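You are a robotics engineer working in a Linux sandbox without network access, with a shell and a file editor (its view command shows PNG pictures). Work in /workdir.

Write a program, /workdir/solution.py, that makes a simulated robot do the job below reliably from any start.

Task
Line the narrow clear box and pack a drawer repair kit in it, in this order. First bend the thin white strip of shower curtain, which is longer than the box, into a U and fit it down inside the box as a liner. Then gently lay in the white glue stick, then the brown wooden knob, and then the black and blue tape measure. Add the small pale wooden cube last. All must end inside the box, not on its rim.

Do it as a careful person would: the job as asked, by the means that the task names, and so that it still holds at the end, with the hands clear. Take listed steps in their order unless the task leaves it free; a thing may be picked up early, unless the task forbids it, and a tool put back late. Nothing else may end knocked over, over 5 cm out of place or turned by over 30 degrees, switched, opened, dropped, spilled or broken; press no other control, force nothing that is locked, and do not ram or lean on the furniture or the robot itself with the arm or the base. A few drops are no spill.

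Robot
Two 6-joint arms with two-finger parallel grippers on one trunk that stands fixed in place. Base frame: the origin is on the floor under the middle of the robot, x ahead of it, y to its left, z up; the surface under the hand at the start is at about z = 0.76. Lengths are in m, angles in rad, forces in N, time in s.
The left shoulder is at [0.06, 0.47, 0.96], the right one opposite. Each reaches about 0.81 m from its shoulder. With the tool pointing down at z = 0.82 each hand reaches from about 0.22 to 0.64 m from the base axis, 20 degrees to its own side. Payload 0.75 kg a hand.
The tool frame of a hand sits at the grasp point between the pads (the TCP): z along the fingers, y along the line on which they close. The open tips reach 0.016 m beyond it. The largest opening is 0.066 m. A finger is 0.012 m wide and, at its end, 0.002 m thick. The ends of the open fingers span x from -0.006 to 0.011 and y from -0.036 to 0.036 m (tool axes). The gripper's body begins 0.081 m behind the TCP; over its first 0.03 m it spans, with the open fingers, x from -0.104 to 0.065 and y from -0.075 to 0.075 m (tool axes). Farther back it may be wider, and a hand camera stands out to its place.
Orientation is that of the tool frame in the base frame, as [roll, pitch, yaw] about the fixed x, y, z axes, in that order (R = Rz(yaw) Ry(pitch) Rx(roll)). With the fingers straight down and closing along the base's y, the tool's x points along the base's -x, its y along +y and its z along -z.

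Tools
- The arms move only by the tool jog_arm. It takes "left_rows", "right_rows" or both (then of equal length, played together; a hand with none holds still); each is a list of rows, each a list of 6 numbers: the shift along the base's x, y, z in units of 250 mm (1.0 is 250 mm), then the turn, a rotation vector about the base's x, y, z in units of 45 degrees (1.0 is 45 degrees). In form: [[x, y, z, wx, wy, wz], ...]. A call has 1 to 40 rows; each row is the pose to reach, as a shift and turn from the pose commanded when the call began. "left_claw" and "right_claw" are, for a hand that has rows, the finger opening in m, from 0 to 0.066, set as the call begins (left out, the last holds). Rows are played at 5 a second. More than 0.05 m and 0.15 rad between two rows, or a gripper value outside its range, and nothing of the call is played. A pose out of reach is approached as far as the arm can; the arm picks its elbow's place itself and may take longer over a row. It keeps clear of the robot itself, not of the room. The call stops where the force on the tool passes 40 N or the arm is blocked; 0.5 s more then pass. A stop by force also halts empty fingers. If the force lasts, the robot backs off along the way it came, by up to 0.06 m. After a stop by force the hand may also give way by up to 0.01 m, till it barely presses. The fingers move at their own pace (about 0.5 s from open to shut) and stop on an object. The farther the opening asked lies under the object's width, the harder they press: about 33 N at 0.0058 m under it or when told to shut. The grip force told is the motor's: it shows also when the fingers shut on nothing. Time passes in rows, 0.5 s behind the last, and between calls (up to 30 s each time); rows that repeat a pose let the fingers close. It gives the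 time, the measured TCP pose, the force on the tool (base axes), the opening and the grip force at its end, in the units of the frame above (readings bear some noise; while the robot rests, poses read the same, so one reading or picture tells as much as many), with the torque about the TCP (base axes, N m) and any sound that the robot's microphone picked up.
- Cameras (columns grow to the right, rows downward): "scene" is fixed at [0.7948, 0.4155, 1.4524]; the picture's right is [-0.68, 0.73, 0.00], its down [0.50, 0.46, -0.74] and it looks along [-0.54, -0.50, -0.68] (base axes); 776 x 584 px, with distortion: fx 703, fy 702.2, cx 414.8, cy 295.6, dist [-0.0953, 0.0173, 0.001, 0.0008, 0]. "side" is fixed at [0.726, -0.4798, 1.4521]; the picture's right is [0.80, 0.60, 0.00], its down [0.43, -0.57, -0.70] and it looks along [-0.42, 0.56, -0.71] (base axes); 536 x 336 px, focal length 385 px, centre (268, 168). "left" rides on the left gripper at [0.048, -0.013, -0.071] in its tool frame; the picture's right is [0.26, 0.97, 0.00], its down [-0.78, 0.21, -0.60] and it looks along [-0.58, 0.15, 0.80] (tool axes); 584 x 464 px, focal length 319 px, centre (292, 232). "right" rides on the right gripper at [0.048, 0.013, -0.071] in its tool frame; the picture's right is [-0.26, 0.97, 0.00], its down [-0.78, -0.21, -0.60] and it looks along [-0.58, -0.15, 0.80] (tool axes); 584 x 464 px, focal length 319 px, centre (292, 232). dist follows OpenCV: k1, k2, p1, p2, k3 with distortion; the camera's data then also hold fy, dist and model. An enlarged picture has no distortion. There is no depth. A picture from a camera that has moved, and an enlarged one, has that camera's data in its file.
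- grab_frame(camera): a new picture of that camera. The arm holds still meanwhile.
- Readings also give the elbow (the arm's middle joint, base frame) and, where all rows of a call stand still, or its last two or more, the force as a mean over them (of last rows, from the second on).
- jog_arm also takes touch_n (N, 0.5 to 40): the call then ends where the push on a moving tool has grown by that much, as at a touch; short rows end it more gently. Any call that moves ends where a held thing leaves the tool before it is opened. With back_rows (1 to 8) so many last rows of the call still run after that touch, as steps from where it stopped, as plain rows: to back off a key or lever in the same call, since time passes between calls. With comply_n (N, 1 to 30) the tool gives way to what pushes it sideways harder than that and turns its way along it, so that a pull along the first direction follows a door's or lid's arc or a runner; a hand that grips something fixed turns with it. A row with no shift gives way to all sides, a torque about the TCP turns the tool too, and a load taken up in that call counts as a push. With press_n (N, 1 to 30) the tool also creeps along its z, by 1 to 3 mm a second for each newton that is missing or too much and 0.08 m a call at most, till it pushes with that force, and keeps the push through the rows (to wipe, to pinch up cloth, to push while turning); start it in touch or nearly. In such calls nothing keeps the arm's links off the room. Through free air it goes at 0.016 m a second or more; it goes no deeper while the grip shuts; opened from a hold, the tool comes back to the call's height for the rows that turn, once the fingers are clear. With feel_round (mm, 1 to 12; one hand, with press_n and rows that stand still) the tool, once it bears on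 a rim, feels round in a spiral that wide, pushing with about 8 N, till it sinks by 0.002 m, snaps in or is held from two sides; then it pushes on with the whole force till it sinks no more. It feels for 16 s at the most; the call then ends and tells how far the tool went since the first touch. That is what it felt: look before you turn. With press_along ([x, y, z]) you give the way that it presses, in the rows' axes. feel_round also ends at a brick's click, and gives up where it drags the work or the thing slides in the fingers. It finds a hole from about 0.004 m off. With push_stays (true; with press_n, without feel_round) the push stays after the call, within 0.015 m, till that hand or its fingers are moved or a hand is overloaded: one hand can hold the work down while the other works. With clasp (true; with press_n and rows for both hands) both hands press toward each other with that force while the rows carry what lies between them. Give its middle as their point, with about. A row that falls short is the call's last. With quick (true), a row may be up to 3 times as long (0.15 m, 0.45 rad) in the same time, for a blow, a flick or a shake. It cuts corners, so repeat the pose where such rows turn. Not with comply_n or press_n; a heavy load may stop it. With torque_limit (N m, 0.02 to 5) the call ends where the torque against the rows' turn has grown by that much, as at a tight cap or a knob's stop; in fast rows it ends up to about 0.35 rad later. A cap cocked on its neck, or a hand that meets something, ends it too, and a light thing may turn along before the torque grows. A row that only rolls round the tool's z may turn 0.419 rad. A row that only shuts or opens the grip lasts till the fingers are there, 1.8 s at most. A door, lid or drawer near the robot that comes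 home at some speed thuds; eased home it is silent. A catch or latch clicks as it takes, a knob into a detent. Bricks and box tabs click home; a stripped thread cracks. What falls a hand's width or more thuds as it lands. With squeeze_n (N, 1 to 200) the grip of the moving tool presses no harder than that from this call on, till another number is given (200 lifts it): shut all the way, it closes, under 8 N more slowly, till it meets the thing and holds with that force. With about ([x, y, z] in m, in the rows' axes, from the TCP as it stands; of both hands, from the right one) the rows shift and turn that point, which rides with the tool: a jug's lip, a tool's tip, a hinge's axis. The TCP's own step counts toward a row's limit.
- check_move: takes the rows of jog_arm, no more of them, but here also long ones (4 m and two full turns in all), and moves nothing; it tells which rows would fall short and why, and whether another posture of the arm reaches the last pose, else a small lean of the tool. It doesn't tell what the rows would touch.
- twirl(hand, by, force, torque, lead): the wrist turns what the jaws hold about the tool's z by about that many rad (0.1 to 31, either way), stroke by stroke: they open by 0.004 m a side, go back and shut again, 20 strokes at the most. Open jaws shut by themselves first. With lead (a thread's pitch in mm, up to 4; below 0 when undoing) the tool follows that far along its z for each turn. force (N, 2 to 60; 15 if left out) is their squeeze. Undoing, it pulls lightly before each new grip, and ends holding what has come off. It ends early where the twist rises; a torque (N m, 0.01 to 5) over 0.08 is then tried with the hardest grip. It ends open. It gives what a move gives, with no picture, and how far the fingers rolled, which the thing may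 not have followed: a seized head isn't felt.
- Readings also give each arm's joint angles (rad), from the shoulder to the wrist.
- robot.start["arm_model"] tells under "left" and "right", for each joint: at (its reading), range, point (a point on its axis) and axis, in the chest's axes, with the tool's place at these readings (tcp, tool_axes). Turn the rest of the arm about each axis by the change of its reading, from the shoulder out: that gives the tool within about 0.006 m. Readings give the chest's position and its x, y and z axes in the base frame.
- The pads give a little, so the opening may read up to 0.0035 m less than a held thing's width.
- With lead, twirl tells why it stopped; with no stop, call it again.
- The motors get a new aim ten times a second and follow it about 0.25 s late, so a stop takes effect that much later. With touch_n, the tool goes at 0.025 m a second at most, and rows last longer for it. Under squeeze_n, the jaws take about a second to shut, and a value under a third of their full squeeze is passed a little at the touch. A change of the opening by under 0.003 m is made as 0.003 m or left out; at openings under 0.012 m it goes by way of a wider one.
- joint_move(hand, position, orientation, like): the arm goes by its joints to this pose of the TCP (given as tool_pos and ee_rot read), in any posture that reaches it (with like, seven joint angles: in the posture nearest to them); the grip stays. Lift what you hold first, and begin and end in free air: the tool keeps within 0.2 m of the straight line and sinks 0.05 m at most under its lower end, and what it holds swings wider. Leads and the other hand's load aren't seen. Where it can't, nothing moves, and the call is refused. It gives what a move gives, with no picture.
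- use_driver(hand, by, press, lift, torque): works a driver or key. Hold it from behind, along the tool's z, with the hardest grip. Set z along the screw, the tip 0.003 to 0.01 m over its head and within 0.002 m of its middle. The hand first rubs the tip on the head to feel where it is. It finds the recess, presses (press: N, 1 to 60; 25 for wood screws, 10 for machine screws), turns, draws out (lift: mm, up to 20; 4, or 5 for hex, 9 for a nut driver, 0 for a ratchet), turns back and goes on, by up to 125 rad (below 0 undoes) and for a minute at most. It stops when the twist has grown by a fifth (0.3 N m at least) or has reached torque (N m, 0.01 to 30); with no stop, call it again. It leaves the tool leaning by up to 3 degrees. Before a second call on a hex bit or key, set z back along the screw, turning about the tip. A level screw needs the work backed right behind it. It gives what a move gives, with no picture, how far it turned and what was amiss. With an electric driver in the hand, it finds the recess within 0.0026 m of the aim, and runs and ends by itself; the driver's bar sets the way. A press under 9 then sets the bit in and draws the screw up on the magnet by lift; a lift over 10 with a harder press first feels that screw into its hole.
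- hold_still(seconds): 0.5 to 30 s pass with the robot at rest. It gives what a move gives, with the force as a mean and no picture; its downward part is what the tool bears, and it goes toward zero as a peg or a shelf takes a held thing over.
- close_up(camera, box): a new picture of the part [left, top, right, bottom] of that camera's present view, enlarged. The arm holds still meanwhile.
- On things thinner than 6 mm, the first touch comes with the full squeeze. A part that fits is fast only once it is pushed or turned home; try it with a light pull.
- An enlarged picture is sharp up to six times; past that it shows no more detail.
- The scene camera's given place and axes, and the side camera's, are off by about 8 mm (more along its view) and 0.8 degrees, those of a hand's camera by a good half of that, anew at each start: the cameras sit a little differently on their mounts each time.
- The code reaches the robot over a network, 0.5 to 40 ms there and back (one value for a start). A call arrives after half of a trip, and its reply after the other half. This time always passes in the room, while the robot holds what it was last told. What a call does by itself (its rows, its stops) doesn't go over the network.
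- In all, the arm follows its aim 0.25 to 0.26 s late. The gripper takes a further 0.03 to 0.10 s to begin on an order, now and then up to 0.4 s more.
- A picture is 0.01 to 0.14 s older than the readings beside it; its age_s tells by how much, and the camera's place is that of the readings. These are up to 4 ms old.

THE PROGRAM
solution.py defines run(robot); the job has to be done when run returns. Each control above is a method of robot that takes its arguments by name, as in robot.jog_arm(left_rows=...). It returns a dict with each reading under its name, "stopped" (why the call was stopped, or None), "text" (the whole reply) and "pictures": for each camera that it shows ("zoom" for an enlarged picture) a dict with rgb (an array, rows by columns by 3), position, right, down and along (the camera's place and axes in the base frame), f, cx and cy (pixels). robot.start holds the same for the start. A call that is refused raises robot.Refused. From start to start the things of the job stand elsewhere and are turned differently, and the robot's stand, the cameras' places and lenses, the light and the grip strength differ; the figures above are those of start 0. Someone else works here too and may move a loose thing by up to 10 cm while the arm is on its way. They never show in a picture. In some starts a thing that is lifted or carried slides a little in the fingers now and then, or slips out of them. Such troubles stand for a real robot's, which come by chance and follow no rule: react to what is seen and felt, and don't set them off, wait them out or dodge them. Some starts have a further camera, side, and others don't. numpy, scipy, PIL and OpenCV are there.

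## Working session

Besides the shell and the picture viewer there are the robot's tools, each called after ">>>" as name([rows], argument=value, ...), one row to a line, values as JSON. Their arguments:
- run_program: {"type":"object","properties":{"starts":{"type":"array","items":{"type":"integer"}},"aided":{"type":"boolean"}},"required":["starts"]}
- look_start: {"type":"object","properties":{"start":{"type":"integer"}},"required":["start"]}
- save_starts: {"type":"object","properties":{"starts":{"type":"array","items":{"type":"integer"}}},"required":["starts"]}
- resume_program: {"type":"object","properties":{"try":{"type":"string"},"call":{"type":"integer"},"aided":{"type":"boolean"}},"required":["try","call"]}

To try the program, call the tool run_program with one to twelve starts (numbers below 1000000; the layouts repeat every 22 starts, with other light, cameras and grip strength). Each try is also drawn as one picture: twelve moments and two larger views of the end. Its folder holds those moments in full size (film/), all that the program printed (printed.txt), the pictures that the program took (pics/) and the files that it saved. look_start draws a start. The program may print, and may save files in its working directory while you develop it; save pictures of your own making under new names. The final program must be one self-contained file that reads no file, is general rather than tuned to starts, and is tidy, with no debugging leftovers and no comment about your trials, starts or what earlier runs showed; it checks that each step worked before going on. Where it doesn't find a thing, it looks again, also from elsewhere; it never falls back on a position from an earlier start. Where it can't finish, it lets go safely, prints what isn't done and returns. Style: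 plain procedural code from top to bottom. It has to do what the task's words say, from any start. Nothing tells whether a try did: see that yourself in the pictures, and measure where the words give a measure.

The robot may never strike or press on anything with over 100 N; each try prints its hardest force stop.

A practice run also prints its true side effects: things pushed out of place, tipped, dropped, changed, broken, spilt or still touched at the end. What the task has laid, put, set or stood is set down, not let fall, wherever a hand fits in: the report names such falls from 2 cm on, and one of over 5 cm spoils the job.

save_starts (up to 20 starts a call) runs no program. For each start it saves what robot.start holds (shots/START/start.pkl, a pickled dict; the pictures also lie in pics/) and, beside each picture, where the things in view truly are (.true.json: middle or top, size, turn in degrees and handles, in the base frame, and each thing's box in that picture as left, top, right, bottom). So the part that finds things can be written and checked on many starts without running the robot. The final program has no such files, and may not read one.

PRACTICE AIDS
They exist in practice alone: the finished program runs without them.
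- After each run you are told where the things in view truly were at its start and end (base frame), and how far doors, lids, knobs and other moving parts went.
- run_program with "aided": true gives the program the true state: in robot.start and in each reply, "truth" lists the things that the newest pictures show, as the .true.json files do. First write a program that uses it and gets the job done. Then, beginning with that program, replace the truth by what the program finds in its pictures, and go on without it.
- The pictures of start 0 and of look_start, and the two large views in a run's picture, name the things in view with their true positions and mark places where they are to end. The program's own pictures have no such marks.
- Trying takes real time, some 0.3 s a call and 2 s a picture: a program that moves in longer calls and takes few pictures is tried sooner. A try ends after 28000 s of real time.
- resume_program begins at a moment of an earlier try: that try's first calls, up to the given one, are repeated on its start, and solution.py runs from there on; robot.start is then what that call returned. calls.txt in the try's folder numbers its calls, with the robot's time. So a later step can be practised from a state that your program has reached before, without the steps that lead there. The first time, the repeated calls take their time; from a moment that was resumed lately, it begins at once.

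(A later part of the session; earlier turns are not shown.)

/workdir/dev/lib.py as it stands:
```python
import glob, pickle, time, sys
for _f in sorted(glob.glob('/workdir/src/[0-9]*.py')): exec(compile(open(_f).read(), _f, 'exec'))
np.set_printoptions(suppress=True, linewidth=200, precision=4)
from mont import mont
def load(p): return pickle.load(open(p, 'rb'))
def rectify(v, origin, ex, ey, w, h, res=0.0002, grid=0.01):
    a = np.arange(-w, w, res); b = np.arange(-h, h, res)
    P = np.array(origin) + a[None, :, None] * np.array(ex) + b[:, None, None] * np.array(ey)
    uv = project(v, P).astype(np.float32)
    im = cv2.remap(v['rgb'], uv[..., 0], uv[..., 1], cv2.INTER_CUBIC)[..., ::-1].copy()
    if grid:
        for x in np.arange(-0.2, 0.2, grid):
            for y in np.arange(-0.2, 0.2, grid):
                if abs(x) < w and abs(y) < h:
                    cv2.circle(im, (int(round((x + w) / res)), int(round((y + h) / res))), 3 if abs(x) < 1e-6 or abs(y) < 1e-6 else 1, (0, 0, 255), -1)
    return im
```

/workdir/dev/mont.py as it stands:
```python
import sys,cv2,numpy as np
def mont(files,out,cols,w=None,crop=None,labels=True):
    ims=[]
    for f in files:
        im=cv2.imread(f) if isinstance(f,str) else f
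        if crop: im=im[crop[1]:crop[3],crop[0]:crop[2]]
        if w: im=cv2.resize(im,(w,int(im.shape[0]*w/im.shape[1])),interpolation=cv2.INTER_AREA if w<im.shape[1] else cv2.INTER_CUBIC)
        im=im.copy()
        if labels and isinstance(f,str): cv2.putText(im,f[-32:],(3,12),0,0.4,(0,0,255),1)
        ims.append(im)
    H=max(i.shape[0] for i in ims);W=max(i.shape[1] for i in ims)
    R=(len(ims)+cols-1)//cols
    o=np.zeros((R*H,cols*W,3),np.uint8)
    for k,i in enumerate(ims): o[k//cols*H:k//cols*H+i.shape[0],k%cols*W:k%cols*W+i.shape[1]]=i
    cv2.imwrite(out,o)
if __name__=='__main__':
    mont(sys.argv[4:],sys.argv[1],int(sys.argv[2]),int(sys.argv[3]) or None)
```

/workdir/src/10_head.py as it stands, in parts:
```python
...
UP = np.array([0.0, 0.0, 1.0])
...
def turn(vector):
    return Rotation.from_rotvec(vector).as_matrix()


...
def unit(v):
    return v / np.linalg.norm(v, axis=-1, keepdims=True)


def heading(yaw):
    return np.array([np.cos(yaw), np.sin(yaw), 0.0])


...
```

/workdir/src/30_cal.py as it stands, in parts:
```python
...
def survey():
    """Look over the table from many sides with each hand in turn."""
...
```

```bash
cd /workdir; cat dev/e12.py; cat dev/e9.py; cat dev/lay.py; python3 dev/lay.py
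```

```text
def run(robot):
    resume(robot, "/workdir/runs/007_start0/state.pkl")
    h = "right"; T = state["table"]
    a = heading(np.radians(4.3) - 0.0095); c = G([0.37, -0.2, 0]); c[2] = T
    spot = c - a * (0.104 - MARGIN - WIDTH / 2)
    R = axes(None, np.cross(UP, a), LEAN)
    low = 0.005 * np.sin(LEAN)
    tipmove(h, spot + 0.08 * UP, R, claw=WIDTH)
    tipmove(h, spot + 0.015 * UP, R, within=0.002)
    tipmove(h, spot + (low - 0.005) * UP, R, step=0.005, pressing=True)
    grip(h, 0.0, 6); log("gap", gap(h))
    hshot("pinch", h)
    tipmove(h, spot + 0.06 * UP + 0.02 * a, R, step=0.015)
    tipmove(h, spot + 0.27 * UP + 0.1 * a, R, step=0.02)
    shot("hang", box=(130, 80, 350, 300)); hshot("hang", h)
    B = G([0.4, 0, 0]); B[2] = T; u = heading(np.pi / 2 - 0.0095); n = np.cross(u, UP)
    R0 = axes(None, -n, LEAN)
    def at(y, z, tilt, **k):
        return tipmove(h, B + y * u + z * UP, turn(n * np.radians(tilt)) @ R0, **k)
    at(0.09, 0.27, 60, step=0.02); shot("over")
    at(0.09, 0.21, 60, step=0.01); 
    for y, z, t in ((0.05, 0.17, 50), (0.02, 0.13, 35), (-0.01, 0.09, 25), (-0.04, 0.06, 15), (-0.052, 0.04, 5)):
        at(y, z, t, step=0.008); shot("y%d" % (y * 1000), "scene", (290, 200, 530, 450))
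    grip(h, 0.012, 4); shot2("open")
    at(-0.05, 0.12, 5, step=0.008); park(h); shot("up", box=(230, 140, 330, 230)); shot2("up")
WIDTH, MARGIN, LEAN = 0.03, 0.006, 0.35
def run(robot):
    resume(robot, "/workdir/runs/007_start0/state.pkl")
    T = state["table"]; g = -0.0095
    def P(x, y, z): p = G([x, y, 0]); p[2] = T + z; return p
    B = P(0.399, -0.009, 0); u = heading(np.radians(91) + g); n = np.cross(u, UP)
    h = "right"
    R = axes(None, -heading(np.pi / 2 + g))
    print(R)
    tipmove(h, P(0.3, -0.05, 0.16), R, claw=0.03)
    s = P(0.28, 0, 0.0115)
    tipmove(h, s + 0.06 * UP, R); hshot("hover", h)
    tipmove(h, s + 0.02 * UP, R, within=0.0015, step=0.015)
    tipmove(h, s, R, within=0.001, step=0.008)
    grip(h, 0.0, 5); log("gap", gap(h)); 
    tipmove(h, s + 0.09 * UP, R, step=0.02); hshot("held", h); shot2("held")
    R2 = turn(-u * np.radians(15)) @ axes(None, -u)
    d = B + 0.018 * n + 0.0075 * UP
    tipmove(h, d + 0.08 * UP - 0.01 * n, R2, within=0.002); hshot("over", h)
    tipmove(h, d + 0.02 * UP - 0.003 * n, R2, within=0.0015, step=0.012)
    tipmove(h, d, R2, step=0.006); shot2("down")
    grip(h, 0.015, 4); shot2("open")
    tipmove(h, d - 0.10 * R2[:, 2], R2, step=0.012); shot2("up"); hshot("after", h)
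    park(h)
    h = "left"
    R = axes(None, u, 0.25)
    s = P(0.42, 0.259, 0.017)
    tipmove(h, s + 0.12 * UP, R, claw=0.045)
    tipmove(h, s + 0.03 * UP, R, within=0.0015, step=0.015)
    tipmove(h, s, R, within=0.001, step=0.008)
    grip(h, 0.0, 5); log("gap", gap(h))
    tipmove(h, s + 0.10 * UP, R, step=0.02); hshot("held", h); shot2("held", (440, 380, 660, 570))
    d = B - 0.006 * n + 0.036 * u + 0.022 * UP
    tipmove(h, d + 0.08 * UP, R, within=0.002); hshot("over", h)
    tipmove(h, d + 0.02 * UP, R, within=0.0015, step=0.012)
    tipmove(h, d, R, step=0.006); shot2("down")
    grip(h, 0.027, 4); shot2("open")
    tipmove(h, d + 0.10 * UP, R, step=0.012); shot2("up"); hshot("after", h)
    a = heading(np.radians(-162) + g)
    R = axes(None, a, 0.4)
    s = P(0.333, 0.239, 0.038)
    tipmove(h, s + 0.12 * UP, R, claw=0.055)
    tipmove(h, s + 0.045 * UP, R, within=0.0015, step=0.015)
    tipmove(h, s, R, within=0.001, step=0.008)
    grip(h, 0.0, 5); log("gap", gap(h))
    tipmove(h, s + 0.09 * UP, R, step=0.02); hshot("held", h); shot2("held", (440, 300, 660, 490))
    R = axes(None, u, 0.4)
    d = B - 0.007 * n - 0.021 * u + 0.043 * UP
    tipmove(h, d + 0.085 * UP, R, within=0.002); hshot("over", h)
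    tipmove(h, d + 0.02 * UP, R, within=0.0015, step=0.012)
    tipmove(h, d, R, step=0.006); shot2("down")
    grip(h, 0.040, 4); shot2("open")
    tipmove(h, d + 0.10 * UP, R, step=0.012); shot2("up"); hshot("after", h)
    park(h); shot2("end")
import json,pickle,glob,sys
import numpy as np
for s in range(40):
    try: st=pickle.load(open(f'shots/{s}/start.pkl','rb'))
    except: continue
    T={}
    for f in glob.glob(f'shots/{s}/pics/*.true.json'):
        for t in json.load(open(f))['things']:
            if 'centre' in t: T[t['name']]=t
    o=f'{s:2d} '
    for n in ['ring box','shower curtain scrap','glue stick','old wooden knob','tape measure','wooden block','trial board']:
        t=T.get(n)
        if t is None: o+=n+' NONE | ';continue
        if 'corners' in t:
            c=np.array(t['own_corners']); d=c[2]-c[1]; y=np.degrees(np.arctan2(d[1],d[0]))
        else: y=t['yaw']
        o+=f"{n.split()[-1][:4]} {t['centre'][0]:.3f},{t['centre'][1]:.3f},{t['centre'][2]:.3f} {y:4.0f}|"
    print(o, list(st['pictures']) if 'side' not in st['pictures'] else '')
    if s<22: print('      ',[T[n].get('size') for n in ['ring box','glue stick','old wooden knob','tape measure','wooden block','trial board'] if n in T], st['left_tool_pos'],st['right_tool_pos'],st['chest position'])
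 0 box 0.400,0.000,0.790  -90|scra 0.370,-0.200,0.761    4|stic 0.280,0.000,0.774    0|knob 0.420,0.259,0.773  -31|meas 0.333,0.239,0.793 -162|bloc 0.459,-0.262,0.772  -40|boar 0.280,0.000,0.764  -90| 
       [[0.162, 0.09, 0.061], [0.011, 0.011, 0.1], [0.034, 0.034, 0.027], [0.072, 0.032, 0.067], [0.022, 0.022, 0.024], [0.2, 0.11, 0.009]] [0.3148, 0.1625, 1.0854] [0.3312, -0.1241, 1.0062] [0.0002, -0.0002, 0.96]
 1 box 0.400,0.000,0.790  -90|scra 0.370,-0.200,0.761    4|stic 0.280,0.000,0.774    0|knob 0.280,0.208,0.773   29|meas 0.420,0.253,0.793  -13|bloc 0.287,-0.392,0.772  116|boar 0.280,0.000,0.764  -90| 
       [[0.162, 0.09, 0.061], [0.011, 0.011, 0.1], [0.034, 0.034, 0.027], [0.072, 0.032, 0.067], [0.022, 0.022, 0.024], [0.2, 0.11, 0.009]] [0.2765, 0.0886, 1.0796] [0.2757, -0.0896, 1.0839] [0.0, -0.0002, 0.9599]
 2 box 0.407,0.002,0.790  -97|scra 0.370,-0.200,0.761    4|stic 0.280,0.000,0.774    0|knob 0.307,0.180,0.773  177|meas 0.407,0.311,0.793   20|bloc 0.342,-0.266,0.772  161|boar 0.280,0.000,0.764  -90| 
       [[0.162, 0.09, 0.061], [0.011, 0.011, 0.1], [0.034, 0.034, 0.027], [0.072, 0.032, 0.067], [0.022, 0.022, 0.024], [0.2, 0.11, 0.009]] [0.3352, 0.1129, 1.0313] [0.3283, -0.1322, 1.0059] [0.0, -0.0, 0.9601]
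 3 box 0.404,0.019,0.790   97|scra 0.370,-0.200,0.761    4|stic 0.280,0.000,0.774    0|knob 0.393,0.160,0.773  146|meas 0.322,0.232,0.793 -104|bloc 0.235,-0.369,0.772  129|boar 0.280,0.000,0.764  -90| 
       [[0.162, 0.09, 0.061], [0.011, 0.011, 0.1], [0.034, 0.034, 0.027], [0.072, 0.032, 0.067], [0.022, 0.022, 0.024], [0.2, 0.11, 0.009]] [0.261, 0.1268, 1.0901] [0.3769, -0.1813, 1.0063] [0.0001, -0.0001, 0.9599]
 4 box 0.450,-0.050,0.790  -90|scra 0.420,-0.250,0.761    4|stic 0.330,-0.050,0.774    0|knob 0.356,0.239,0.773  145|meas 0.447,0.085,0.793   90|bloc 0.446,-0.483,0.772  -96|boar 0.330,-0.050,0.764  -90| 
       [[0.162, 0.09, 0.061], [0.011, 0.011, 0.1], [0.034, 0.034, 0.027], [0.072, 0.032, 0.067], [0.022, 0.022, 0.024], [0.2, 0.11, 0.009]] [0.275, 0.094, 1.0651] [0.3869, -0.2429, 1.007] [0.0002, -0.0, 0.96]
 5 box 0.412,-0.018,0.790   98|scra 0.370,-0.200,0.761    4|stic 0.280,0.000,0.774    0|knob 0.256,0.269,0.773   -5|meas 0.416,0.145,0.793  153|bloc 0.296,-0.331,0.772  -88|boar 0.280,0.000,0.764  -90| 
       [[0.162, 0.09, 0.061], [0.011, 0.011, 0.1], [0.034, 0.034, 0.027], [0.072, 0.032, 0.067], [0.022, 0.022, 0.024], [0.2, 0.11, 0.009]] [0.323, 0.1461, 1.0563] [0.3094, -0.1722, 1.1022] [-0.0, -0.0, 0.9601]
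 6 box 0.400,0.000,0.790  -90|scra 0.370,-0.200,0.761    4|stic 0.280,0.000,0.774    0|knob 0.268,0.176,0.773 -113|meas 0.416,0.237,0.793   65|bloc 0.339,-0.269,0.772  163|boar 0.280,0.000,0.764  -90| 
       [[0.162, 0.09, 0.061], [0.011, 0.011, 0.1], [0.034, 0.034, 0.027], [0.072, 0.032, 0.067], [0.022, 0.022, 0.024], [0.2, 0.11, 0.009]] [0.3243, 0.1431, 1.0064] [0.3326, -0.1218, 1.0478] [0.0001, 0.0001, 0.96]
 7 box 0.400,0.000,0.790  -90|scra 0.370,-0.200,0.761    4|stic 0.280,0.000,0.774    0|knob 0.365,0.235,0.773   61|meas 0.361,0.147,0.793 -176|bloc 0.380,-0.338,0.772  -83|boar 0.280,0.000,0.764  -90| 
       [[0.162, 0.09, 0.061], [0.011, 0.011, 0.1], [0.034, 0.034, 0.027], [0.072, 0.032, 0.067], [0.022, 0.022, 0.024], [0.2, 0.11, 0.009]] [0.2689, 0.1091, 1.0756] [0.3338, -0.1184, 1.0063] [-0.0001, 0.0, 0.9599]
 8 box 0.408,-0.045,0.790  100|scra 0.370,-0.200,0.761    4|stic 0.280,0.000,0.774    0|knob 0.315,0.176,0.773   58|meas 0.443,0.179,0.793  -78|bloc 0.354,-0.292,0.772   98|boar 0.280,0.000,0.764  -90| 
       [[0.162, 0.09, 0.061], [0.011, 0.011, 0.1], [0.034, 0.034, 0.027], [0.072, 0.032, 0.067], [0.022, 0.022, 0.024], [0.2, 0.11, 0.009]] [0.3398, 0.1, 1.0059] [0.3168, -0.1581, 1.0999] [-0.0001, 0.0001, 0.96]
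 9 box 0.400,0.050,0.790  -90|scra 0.370,-0.150,0.761    4|stic 0.280,0.050,0.774    0|knob 0.278,0.330,0.773   89|meas 0.444,0.320,0.793    0|bloc 0.255,-0.248,0.772  109|boar 0.280,0.050,0.764  -90| 
       [[0.162, 0.09, 0.061], [0.011, 0.011, 0.1], [0.034, 0.034, 0.027], [0.072, 0.032, 0.067], [0.022, 0.022, 0.024], [0.2, 0.11, 0.009]] [0.3556, 0.22, 1.0692] [0.3397, -0.0985, 1.0064] [0.0, 0.0001, 0.96]
10 box 0.415,-0.020,0.790  -76|scra 0.370,-0.200,0.761    4|stic 0.280,0.000,0.774    0|knob 0.333,0.202,0.773 -175|meas 0.332,0.273,0.793   48|bloc 0.274,-0.264,0.772  139|boar 0.280,0.000,0.764  -90| 
       [[0.162, 0.09, 0.061], [0.011, 0.011, 0.1], [0.034, 0.034, 0.027], [0.072, 0.032, 0.067], [0.022, 0.022, 0.024], [0.2, 0.11, 0.009]] [0.3774, 0.1803, 1.0065] [0.3281, -0.1323, 1.0068] [-0.0003, 0.0001, 0.9597]
11 box 0.416,0.009,0.790  -92|scra 0.370,-0.200,0.761    4|stic 0.280,0.000,0.774    0|knob 0.302,0.233,0.773 -107|meas 0.434,0.258,0.793  138|bloc 0.299,-0.357,0.772  -76|boar 0.280,0.000,0.764  -90| 
       [[0.162, 0.09, 0.061], [0.011, 0.011, 0.1], [0.034, 0.034, 0.027], [0.072, 0.032, 0.067], [0.022, 0.022, 0.024], [0.2, 0.11, 0.009]] [0.3241, 0.1432, 1.0073] [0.3347, -0.1157, 1.0061] [-0.0001, 0.0001, 0.96]
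12 box 0.463,0.020,0.790  100|scra 0.420,-0.150,0.761    4|stic 0.330,0.050,0.774    0|knob 0.331,0.224,0.773  -45|meas 0.412,0.243,0.793   69|bloc 0.450,-0.229,0.772   47|boar 0.330,0.050,0.764  -90| 
       [[0.162, 0.09, 0.061], [0.011, 0.011, 0.1], [0.034, 0.034, 0.027], [0.072, 0.032, 0.067], [0.022, 0.022, 0.024], [0.2, 0.11, 0.009]] [0.3062, 0.1785, 1.0971] [0.3206, -0.1496, 1.055] [0.0001, 0.0, 0.9601]
13 box 0.400,0.000,0.790  -90|scra 0.370,-0.200,0.761    4|stic 0.280,0.000,0.774    0|knob 0.367,0.214,0.773   37|meas 0.384,0.288,0.793  168|bloc 0.454,-0.413,0.772  -78|boar 0.280,0.000,0.764  -90| 
       [[0.162, 0.09, 0.061], [0.011, 0.011, 0.1], [0.034, 0.034, 0.027], [0.072, 0.032, 0.067], [0.022, 0.022, 0.024], [0.2, 0.11, 0.009]] [0.2607, 0.1278, 1.0867] [0.3275, -0.134, 1.0068] [0.0002, -0.0001, 0.9599]
14 box 0.414,0.043,0.790  -78|scra 0.370,-0.150,0.761    4|stic 0.280,0.050,0.774    0|knob 0.367,0.250,0.773   97|meas 0.360,0.330,0.793  142|bloc 0.392,-0.390,0.772  124|boar 0.280,0.050,0.764  -90| 
       [[0.162, 0.09, 0.061], [0.011, 0.011, 0.1], [0.034, 0.034, 0.027], [0.072, 0.032, 0.067], [0.022, 0.022, 0.024], [0.2, 0.11, 0.009]] [0.2948, 0.197, 1.1189] [0.3385, -0.1046, 1.0428] [-0.0001, -0.0001, 0.9601]
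15 box 0.424,-0.034,0.790  -97|scra 0.370,-0.200,0.761    4|stic 0.280,0.000,0.774    0|knob 0.285,0.213,0.773  -43|meas 0.445,0.315,0.793  -54|bloc 0.314,-0.359,0.772   77|boar 0.280,0.000,0.764  -90| 
       [[0.162, 0.09, 0.061], [0.011, 0.011, 0.1], [0.034, 0.034, 0.027], [0.072, 0.032, 0.067], [0.022, 0.022, 0.024], [0.2, 0.11, 0.009]] [0.325, 0.1399, 1.0066] [0.3784, -0.1761, 1.0064] [-0.0, -0.0, 0.9599]
16 box 0.464,0.084,0.790   84|scra 0.420,-0.150,0.761    4|stic 0.330,0.050,0.774    0|knob 0.356,0.228,0.773  144|meas 0.467,0.341,0.793  160|bloc 0.325,-0.266,0.772   86|boar 0.330,0.050,0.764  -90| 
       [[0.162, 0.09, 0.061], [0.011, 0.011, 0.1], [0.034, 0.034, 0.027], [0.072, 0.032, 0.067], [0.022, 0.022, 0.024], [0.2, 0.11, 0.009]] [0.3015, 0.1866, 1.1037] [0.3361, -0.1118, 1.0062] [-0.0002, -0.0001, 0.9599]
17 box 0.400,0.000,0.790  -90|scra 0.370,-0.200,0.761    4|stic 0.280,0.000,0.774    0|knob 0.421,0.265,0.773  -40|meas 0.395,0.163,0.793    1|bloc 0.285,-0.270,0.772  115|boar 0.280,0.000,0.764  -90| 
       [[0.162, 0.09, 0.061], [0.011, 0.011, 0.1], [0.034, 0.034, 0.027], [0.072, 0.032, 0.067], [0.022, 0.022, 0.024], [0.2, 0.11, 0.009]] [0.3354, 0.1125, 1.0067] [0.2618, -0.1235, 1.0877] [0.0001, -0.0001, 0.9599]
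18 box 0.403,0.059,0.790  -87|scra 0.370,-0.150,0.761    4|stic 0.280,0.050,0.774    0|knob 0.274,0.209,0.773  106|meas 0.395,0.269,0.793   14|bloc 0.383,-0.279,0.772 -165|boar 0.280,0.050,0.764  -90| 
       [[0.162, 0.09, 0.061], [0.011, 0.011, 0.1], [0.034, 0.034, 0.027], [0.072, 0.032, 0.067], [0.022, 0.022, 0.024], [0.2, 0.11, 0.009]] [0.334, 0.2525, 1.1026] [0.3323, -0.1219, 1.0067] [0.0001, -0.0002, 0.9601]
19 box 0.400,0.000,0.790  -90|scra 0.370,-0.200,0.761    4|stic 0.280,0.000,0.774    0|knob 0.277,0.273,0.773 -178|meas 0.390,0.215,0.793  145|bloc 0.305,-0.344,0.772  -66|boar 0.280,0.000,0.764  -90| 
       [[0.162, 0.09, 0.061], [0.011, 0.011, 0.1], [0.034, 0.034, 0.027], [0.072, 0.032, 0.067], [0.022, 0.022, 0.024], [0.2, 0.11, 0.009]] [0.2686, 0.1102, 1.066] [0.3114, -0.1691, 1.1054] [-0.0002, -0.0001, 0.96]
20 box 0.450,0.050,0.790  -90|scra 0.420,-0.150,0.761    4|stic 0.330,0.050,0.774    0|knob 0.487,0.220,0.773   54|meas 0.430,0.337,0.793  -75|bloc 0.352,-0.364,0.772 -122|boar 0.330,0.050,0.764  -90| 
       [[0.162, 0.09, 0.061], [0.011, 0.011, 0.1], [0.034, 0.034, 0.027], [0.072, 0.032, 0.067], [0.022, 0.022, 0.024], [0.2, 0.11, 0.009]] [0.3785, 0.2459, 1.0459] [0.3453, -0.0765, 1.0386] [0.0001, -0.0001, 0.9601]
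21 box 0.424,-0.019,0.790   97|scra 0.370,-0.200,0.761    4|stic 0.280,0.000,0.774    0|knob 0.459,0.112,0.773 -105|meas 0.445,0.201,0.793  -79|bloc 0.444,-0.358,0.772  120|boar 0.280,0.000,0.764  -90| 
       [[0.162, 0.09, 0.061], [0.011, 0.011, 0.1], [0.034, 0.034, 0.027], [0.072, 0.032, 0.067], [0.022, 0.022, 0.024], [0.2, 0.11, 0.009]] [0.3371, 0.1092, 1.027] [0.3201, -0.1517, 1.0661] [-0.0, 0.0001, 0.96]
22 box 0.400,0.000,0.790  -90|scra 0.370,-0.200,0.761    4|stic 0.280,0.000,0.774    0|knob 0.420,0.259,0.773  -31|meas 0.333,0.239,0.793 -162|bloc 0.459,-0.262,0.772  -40|boar 0.280,0.000,0.764  -90| 
23 box 0.400,0.000,0.790  -90|scra 0.370,-0.200,0.761    4|stic 0.280,0.000,0.774    0|knob 0.280,0.208,0.773   29|meas 0.420,0.253,0.793  -13|bloc 0.287,-0.392,0.772  116|boar 0.280,0.000,0.764  -90| 
24 box 0.407,0.002,0.790  -97|scra 0.370,-0.200,0.761    4|stic 0.280,0.000,0.774    0|knob 0.307,0.180,0.773  177|meas 0.407,0.311,0.793   20|bloc 0.342,-0.266,0.772  161|boar 0.280,0.000,0.764  -90| 
25 box 0.404,0.019,0.790   97|scra 0.370,-0.200,0.761    4|stic 0.280,0.000,0.774    0|knob 0.393,0.160,0.773  146|meas 0.322,0.232,0.793 -104|bloc 0.235,-0.369,0.772  129|boar 0.280,0.000,0.764  -90| 
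26 box 0.450,-0.050,0.790  -90|scra 0.420,-0.250,0.761    4|stic 0.330,-0.050,0.774    0|knob 0.356,0.239,0.773  145|meas 0.447,0.085,0.793   90|bloc 0.446,-0.483,0.772  -96|boar 0.330,-0.050,0.764  -90| 
27 box 0.412,-0.018,0.790   98|scra 0.370,-0.200,0.761    4|stic 0.280,0.000,0.774    0|knob 0.256,0.269,0.773   -5|meas 0.416,0.145,0.793  153|bloc 0.296,-0.331,0.772  -88|boar 0.280,0.000,0.764  -90| 
28 box 0.400,0.000,0.790  -90|scra 0.370,-0.200,0.761    4|stic 0.280,0.000,0.774    0|knob 0.268,0.176,0.773 -113|meas 0.416,0.237,0.793   65|bloc 0.339,-0.269,0.772  163|boar 0.280,0.000,0.764  -90| 
29 box 0.400,0.000,0.790  -90|scra 0.370,-0.200,0.761    4|stic 0.280,0.000,0.774    0|knob 0.365,0.235,0.773   61|meas 0.361,0.147,0.793 -176|bloc 0.380,-0.338,0.772  -83|boar 0.280,0.000,0.764  -90| 
30 box 0.408,-0.045,0.790  100|scra 0.370,-0.200,0.761    4|stic 0.280,0.000,0.774    0|knob 0.315,0.176,0.773   58|meas 0.443,0.179,0.793  -78|bloc 0.354,-0.292,0.772   98|boar 0.280,0.000,0.764  -90| 
31 box 0.400,0.050,0.790  -90|scra 0.370,-0.150,0.761    4|stic 0.280,0.050,0.774    0|knob 0.278,0.330,0.773   89|meas 0.444,0.320,0.793    0|bloc 0.255,-0.248,0.772  109|boar 0.280,0.050,0.764  -90| 
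32 box 0.415,-0.020,0.790  -76|scra 0.370,-0.200,0.761    4|stic 0.280,0.000,0.774    0|knob 0.333,0.202,0.773 -175|meas 0.332,0.273,0.793   48|bloc 0.274,-0.264,0.772  139|boar 0.280,0.000,0.764  -90| 
33 box 0.416,0.009,0.790  -92|scra 0.370,-0.200,0.761    4|stic 0.280,0.000,0.774    0|knob 0.302,0.233,0.773 -107|meas 0.434,0.258,0.793  138|bloc 0.299,-0.357,0.772  -76|boar 0.280,0.000,0.764  -90| 
34 box 0.463,0.020,0.790  100|scra 0.420,-0.150,0.761    4|stic 0.330,0.050,0.774    0|knob 0.331,0.224,0.773  -45|meas 0.412,0.243,0.793   69|bloc 0.450,-0.229,0.772   47|boar 0.330,0.050,0.764  -90| 
35 box 0.400,0.000,0.790  -90|scra 0.370,-0.200,0.761    4|stic 0.280,0.000,0.774    0|knob 0.367,0.214,0.773   37|meas 0.384,0.288,0.793  168|bloc 0.454,-0.413,0.772  -78|boar 0.280,0.000,0.764  -90| 
36 box 0.414,0.043,0.790  -78|scra 0.370,-0.150,0.761    4|stic 0.280,0.050,0.774    0|knob 0.367,0.250,0.773   97|meas 0.360,0.330,0.793  142|bloc 0.392,-0.390,0.772  124|boar 0.280,0.050,0.764  -90| 
37 box 0.424,-0.034,0.790  -97|scra 0.370,-0.200,0.761    4|stic 0.280,0.000,0.774    0|knob 0.285,0.213,0.773  -43|meas 0.445,0.315,0.793  -54|bloc 0.314,-0.359,0.772   77|boar 0.280,0.000,0.764  -90| 
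38 box 0.464,0.084,0.790   83|scra 0.420,-0.150,0.761    4|stic 0.330,0.050,0.774    0|knob 0.356,0.228,0.773  144|meas 0.467,0.341,0.793  160|bloc 0.325,-0.266,0.772   86|boar 0.330,0.050,0.764  -90| 
39 box 0.400,0.000,0.790  -90|scra 0.370,-0.200,0.761    4|stic 0.280,0.000,0.774    0|knob 0.421,0.265,0.773  -40|meas 0.395,0.163,0.793    1|bloc 0.285,-0.270,0.772  115|boar 0.280,0.000,0.764  -90| 
```

View /workdir/start0/pics/000_scene.png

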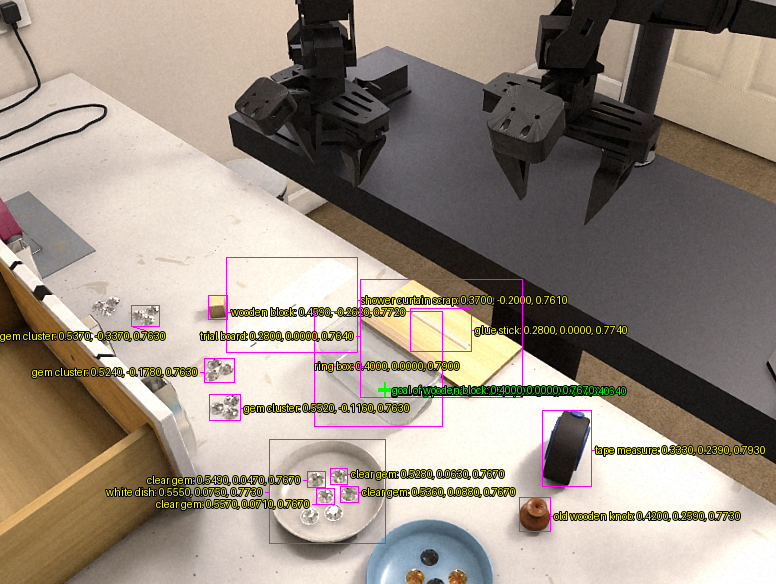

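```bash
cd /workdir; ls runs/007_start0 runs/011_start0 runs/008_start0; cat dev/e5.py; cat dev/mk.sh; python3 - <<'E'
import sys; sys.path.insert(0,'dev')
from lib import *
v=load('runs/007_start0/survey.pkl')
print(type(v),len(v), v[0].keys() if isinstance(v,list) else v.keys())
E
```

```text
runs/007_start0:
calls.txt
film
film.png
log.txt
pics
printed.txt
solution.py
state.pkl
survey.pkl

runs/008_start0:
calls.txt
film
film.png
log.txt
pics
printed.txt
solution.py
z_box_01.png
z_box_02.png
z_box_03.png
z_cube_07.png
z_cube_08.png
z_knob_12.png
z_knob_13.png
z_stick_04.png
z_stick_05.png
z_stick_06.png
z_strip_09.png
z_strip_10.png
z_strip_11.png
z_tape_14.png
z_tape_15.png
z_tape_16.png
z_tape_17.png
zooms.pkl

runs/011_start0:
calls.txt
film
film.png
log.txt
pics
printed.txt
s01_hover.pkl
s01_hover.png
s02_held.pkl
s02_held.png
s03_held.png
s04_over.pkl
s04_over.png
s05_down.png
s06_open.png
s07_up.png
s08_after.pkl
s08_after.png
s09_held.pkl
s09_held.png
s10_held.png
s11_over.pkl
s11_over.png
s12_down.png
s13_open.png
s14_up.png
s15_after.pkl
s15_after.png
s16_held.pkl
s16_held.png
s17_held.png
s18_over.pkl
s18_over.png
s19_down.png
s20_open.png
s21_up.png
s22_after.pkl
s22_after.png
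s23_end.png
solution.py
def run(robot):
    begin(robot)
    log(os.cpu_count(), os.getcwd())
    views = survey()
    dump("survey.pkl", (robot.start, views))
    t = time.time(); ok = calibrate(views); log(ok, time.time() - t, state["table"], state["dbg"][:2], [state[h]["error"] for h in HANDS])
    dump("state.pkl", snap())
    for h in HANDS:
        for p in ([0.36, SIDE[h] * 0.1, 0.9], [0.36, SIDE[h] * 0.1, 0.85], [0.36, SIDE[h] * 0.1, 0.9], [0.4, SIDE[h] * 0.03, 0.9], [0.4, SIDE[h] * 0.03, 0.86], [0.405, SIDE[h] * 0.03, 0.86], [0.3, SIDE[h] * 0.25, 0.9], [0.3, SIDE[h] * 0.25, 0.86]):
            for k in range(3):
                move(h, np.array(p), DOWN, step=0.015)
        park(h)
#!/bin/bash
cd /workdir; cat src/[0-9]*.py dev/dbg.py "$@" > solution.py; python3 -m py_compile solution.pyTraceback (most recent call last):
  File "<stdin>", line 4, in <module>
AttributeError: 'tuple' object has no attribute 'keys'
```

```bash
cd /workdir; python3 - <<'E'
import sys; sys.path.insert(0,'dev')
from lib import *
st,v=load('runs/007_start0/survey.pkl')
ims=[x['rgb'][...,::-1] for x in v]
rows=[np.hstack([cv2.resize(i,(438,348),interpolation=cv2.INTER_AREA) for i in ims[k:k+4]]) for k in range(0,24,4)]
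cv2.imwrite('/tmp/a.png',np.vstack(rows[:3])); cv2.imwrite('/tmp/b.png',np.vstack(rows[3:]))
E
```

```text
(no output)
```

View /tmp/a.png

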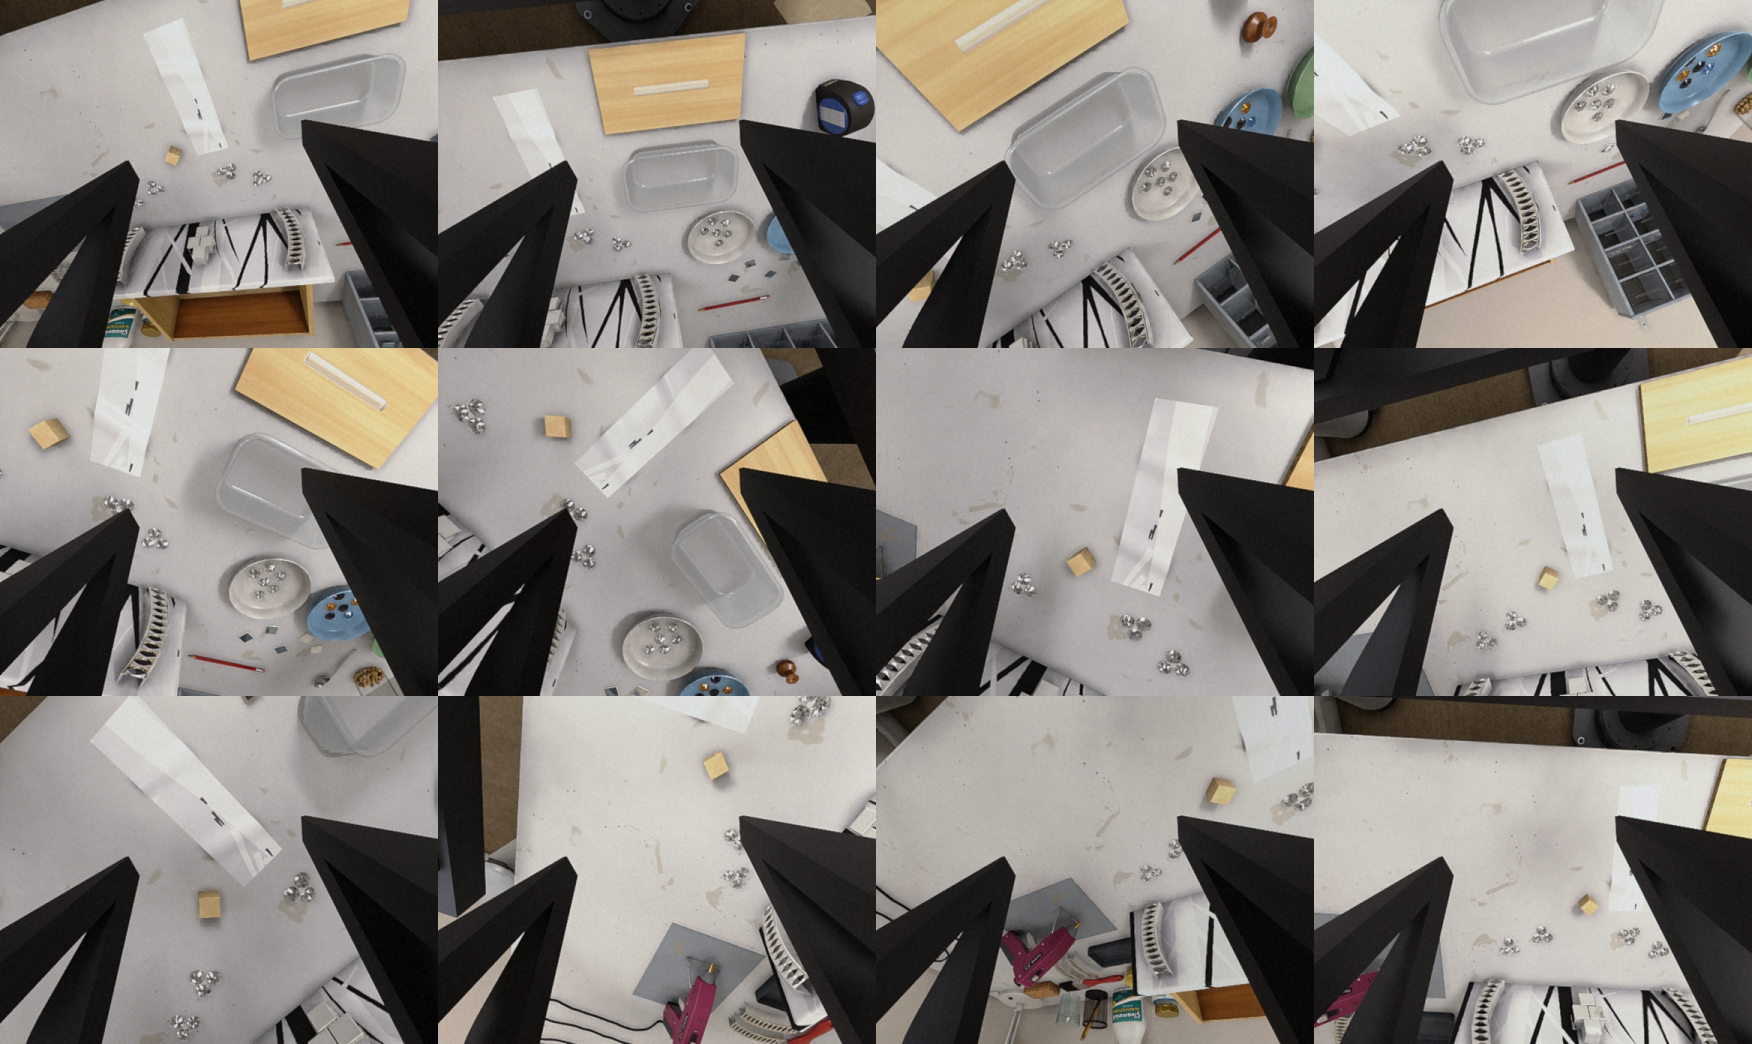

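View /tmp/b.png

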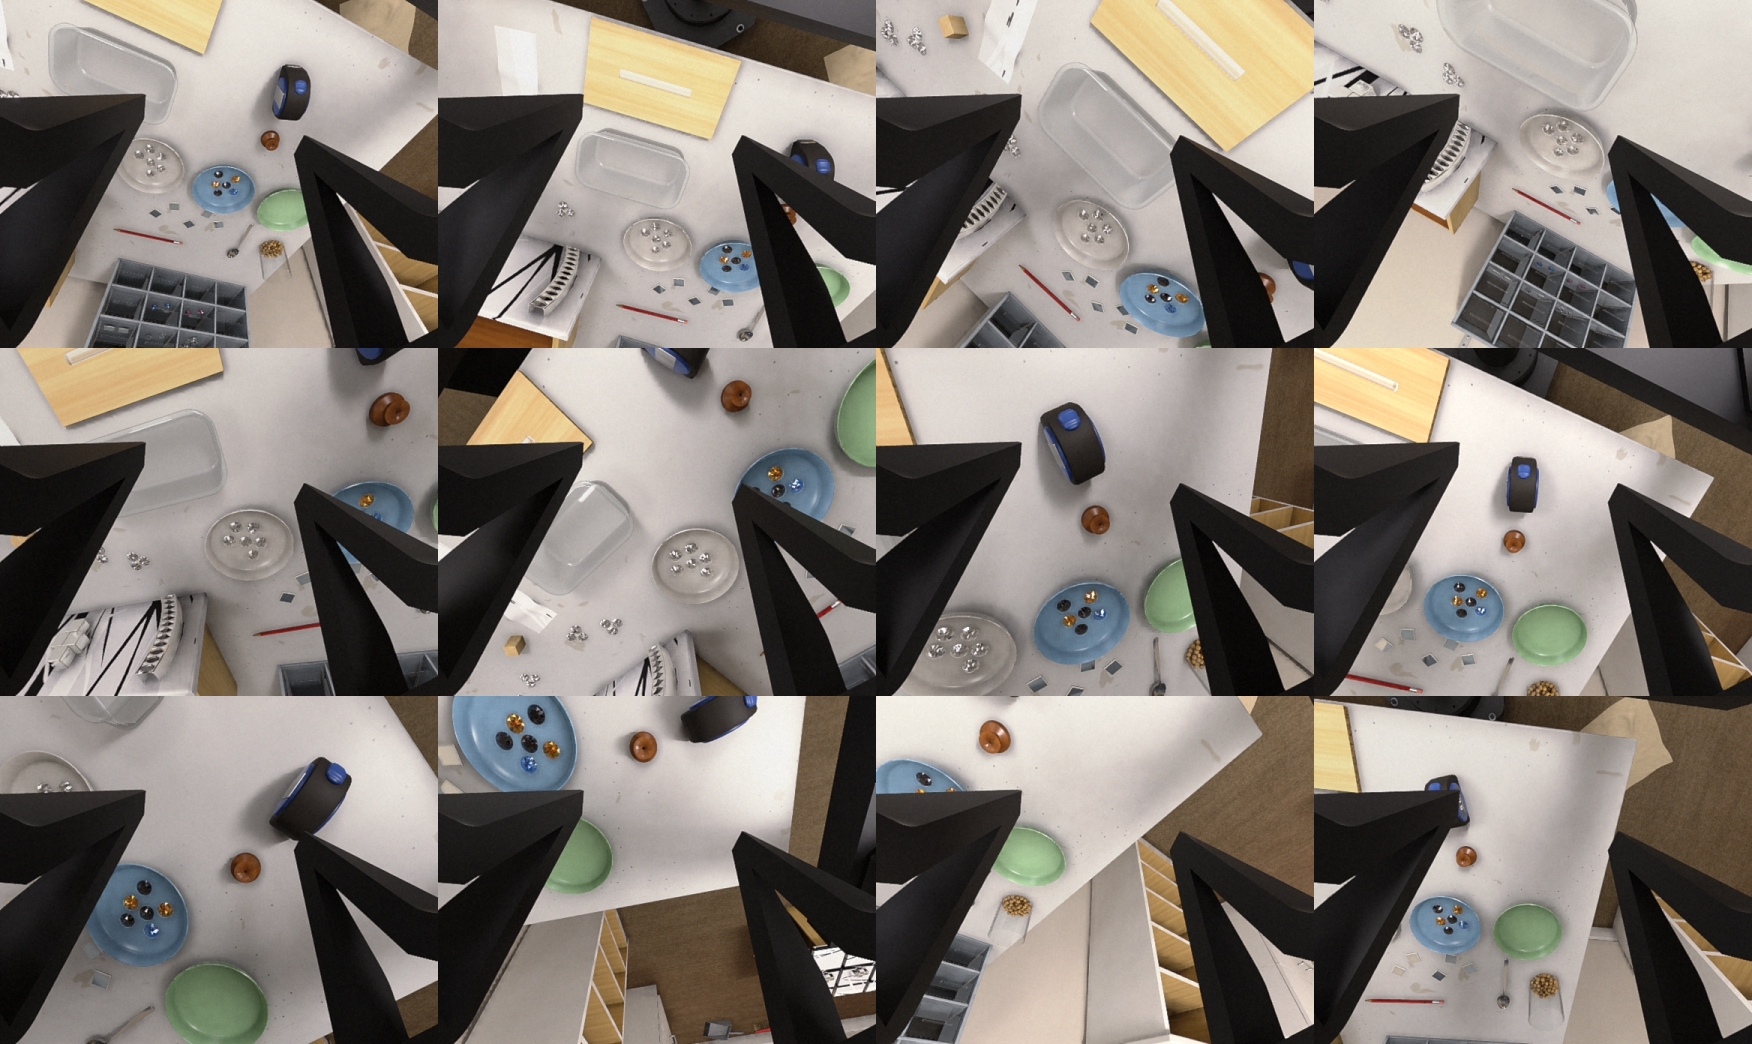

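```bash
cd /workdir; python3 dev/mont.py /tmp/a.png 4 440 runs/008_start0/z_tape_*.png runs/008_start0/z_knob_*.png runs/008_start0/z_cube_07.png runs/008_start0/z_stick_05.png runs/008_start0/z_box_0[12].png runs/011_start0/s15_after.png runs/011_start0/s22_after.png
```

```text
(no output)
```

View /tmp/a.png

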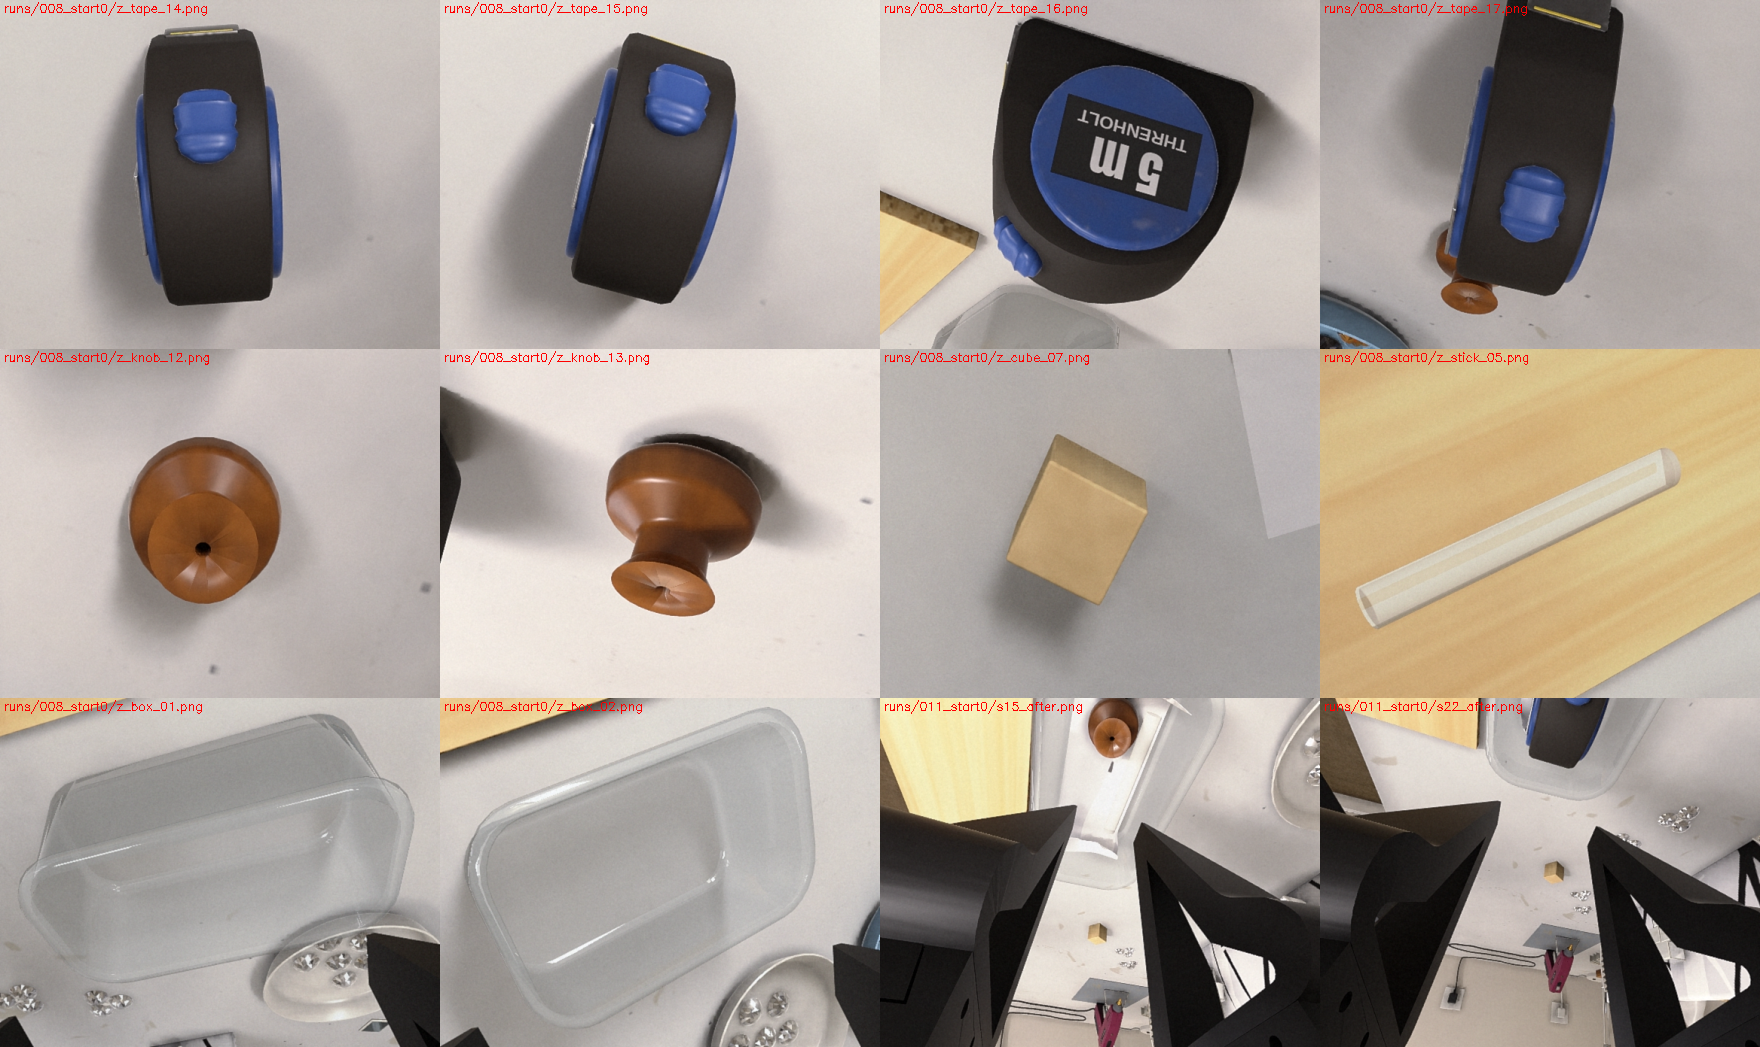

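```bash
cd /workdir; python3 - <<'E'
import sys; sys.path.insert(0,'dev')
from lib import *
z=load('runs/008_start0/zooms.pkl'); print(type(z),len(z))
print([ (type(a), a[0] if isinstance(a,tuple) else list(a)[:3]) for a in z][:3] if isinstance(z,list) else list(z))
E
cat dev/e6.py; python3 - <<'E'
import json,glob
f=sorted(glob.glob('/workdir/shots/0/pics/*scene*.true.json'))[0]
for t in json.load(open(f))['things']:
    if t['name'] in ('tape measure','glue stick','shower curtain scrap','ring box'): print(t)
E
```

```text
<class 'list'> 17
[(<class 'dict'>, ['hand', 'q', 'gap']), (<class 'dict'>, ['hand', 'q', 'gap']), (<class 'dict'>, ['hand', 'q', 'gap'])]
def run(robot):
    resume(robot, "/workdir/runs/007_start0/state.pkl")
    out = []
    def shot(name, hand, target, R, dist, radius):
        p = aim(hand, target, R, dist)
        try:
            if p[2] < 0.86: log("low", name, p); return
            move(hand, p, R)
        except Trouble as e:
            log(name, e); return
        v = zoom(hand, target, radius); v["name"] = name; out.append(v)
        cv2.imwrite("z_%s_%02d.png" % (name, len(out)), v["rgb"][..., ::-1])
    Y = lambda a: turn([0, a, 0]); X = lambda a: turn([a, 0, 0]); Z = lambda a: turn([0, 0, a])
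    for R in (DOWN, Y(0.4) @ DOWN, Y(-0.5) @ DOWN, X(0.6) @ DOWN, Z(1.57) @ DOWN, X(0.7) @ Z(1.57) @ DOWN):
        shot("box", "right", [0.4, 0, 0.80], R, 0.24, 0.085)
    for R in (DOWN, X(0.6) @ DOWN, X(0.7) @ Z(1.57) @ DOWN):
        shot("stick", "right", [0.28, 0, 0.775], R, 0.22, 0.05)
    for R in (DOWN, Y(-0.7) @ DOWN):
        shot("cube", "right", [0.459, -0.262, 0.772], R, 0.22, 0.04)
    for R in (DOWN, Y(-0.5) @ DOWN, X(0.7) @ Z(1.57) @ DOWN):
        shot("strip", "right", [0.37, -0.2, 0.76], R, 0.24, 0.11)
    park("right")
    for R in (DOWN, X(-0.8) @ Z(-1.57) @ DOWN, X(-1.05) @ Z(-1.57) @ DOWN):
        shot("knob", "left", [0.42, 0.259, 0.773], R, 0.26, 0.04)
    for R in (DOWN, Z(0.31) @ Y(0.2) @ DOWN, Z(0.31) @ X(-0.8) @ Z(-1.57) @ DOWN, Z(0.31) @ X(-1.05) @ Z(-1.57) @ DOWN, Z(0.31) @ Y(-0.6) @ DOWN):
        shot("tape", "left", [0.333, 0.239, 0.793], R, 0.26, 0.055)
    dump("zooms.pkl", out)
{'name': 'shower curtain scrap', 'centre': [0.37, -0.2, 0.761], 'corners': [[0.476, -0.222, 0.76], [0.472, -0.162, 0.76], [0.264, -0.178, 0.76], [0.268, -0.238, 0.76]], 'top_z': 0.764, 'own_corners': [[0.264, -0.178, 0.76], [0.268, -0.238, 0.76], [0.476, -0.222, 0.76], [0.472, -0.162, 0.76]], 'lies_open': 1.0, 'box': [226, 257, 357, 352]}
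{'name': 'ring box', 'top': [0.4, 0.0, 0.764], 'size': [0.13, 0.058], 'yaw': -90.0}
{'name': 'glue stick', 'centre': [0.28, 0.0, 0.774], 'size': [0.011, 0.011, 0.1], 'yaw': 0.0, 'tilt': 90, 'foot_top_z': [0.768, 0.781], 'box': [410, 308, 471, 351]}
{'name': 'tape measure', 'centre': [0.333, 0.239, 0.793], 'size': [0.072, 0.032, 0.067], 'yaw': -162.0, 'tilt': 1, 'foot_top_z': [0.76, 0.827], 'box': [542, 410, 591, 486]}
{'name': 'ring box', 'centre': [0.4, 0.0, 0.79], 'size': [0.162, 0.09, 0.061], 'yaw': -90.0, 'tilt': 0, 'foot_top_z': [0.76, 0.821], 'box': [314, 311, 442, 426]}
```

```bash
cd /workdir; python3 - <<'E'
import sys; sys.path.insert(0,'dev')
from lib import *
z=load('runs/008_start0/zooms.pkl')
G=lambda p: turn([0,0,-0.0095])@np.array(p)
c=G([0.333,0.239,0.76]); a=heading(np.radians(-162)-0.0095); b=np.cross(UP,a)
v=z[15]
s=np.sign((v['C']-c)@b)
im=rectify(v,c+s*b*0.0135+UP*0.03,a,-UP,0.05,0.05,0.00015)
im2=rectify(z[13],c+UP*0.04,a,b,0.05,0.05,0.00015)
ck=G([0.42,0.259,0.76]); v=z[12]; d=unit((v['C']-ck)*[1,1,0])
im3=rectify(v,ck+UP*0.01,np.cross(UP,d),-UP,0.025,0.025,0.000075)
print(unit(v['C']-ck))
cv2.imwrite('/tmp/a.png',np.hstack([im,im2,im3]))
E
```

```text
[-0.0675  0.855   0.5142]
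```

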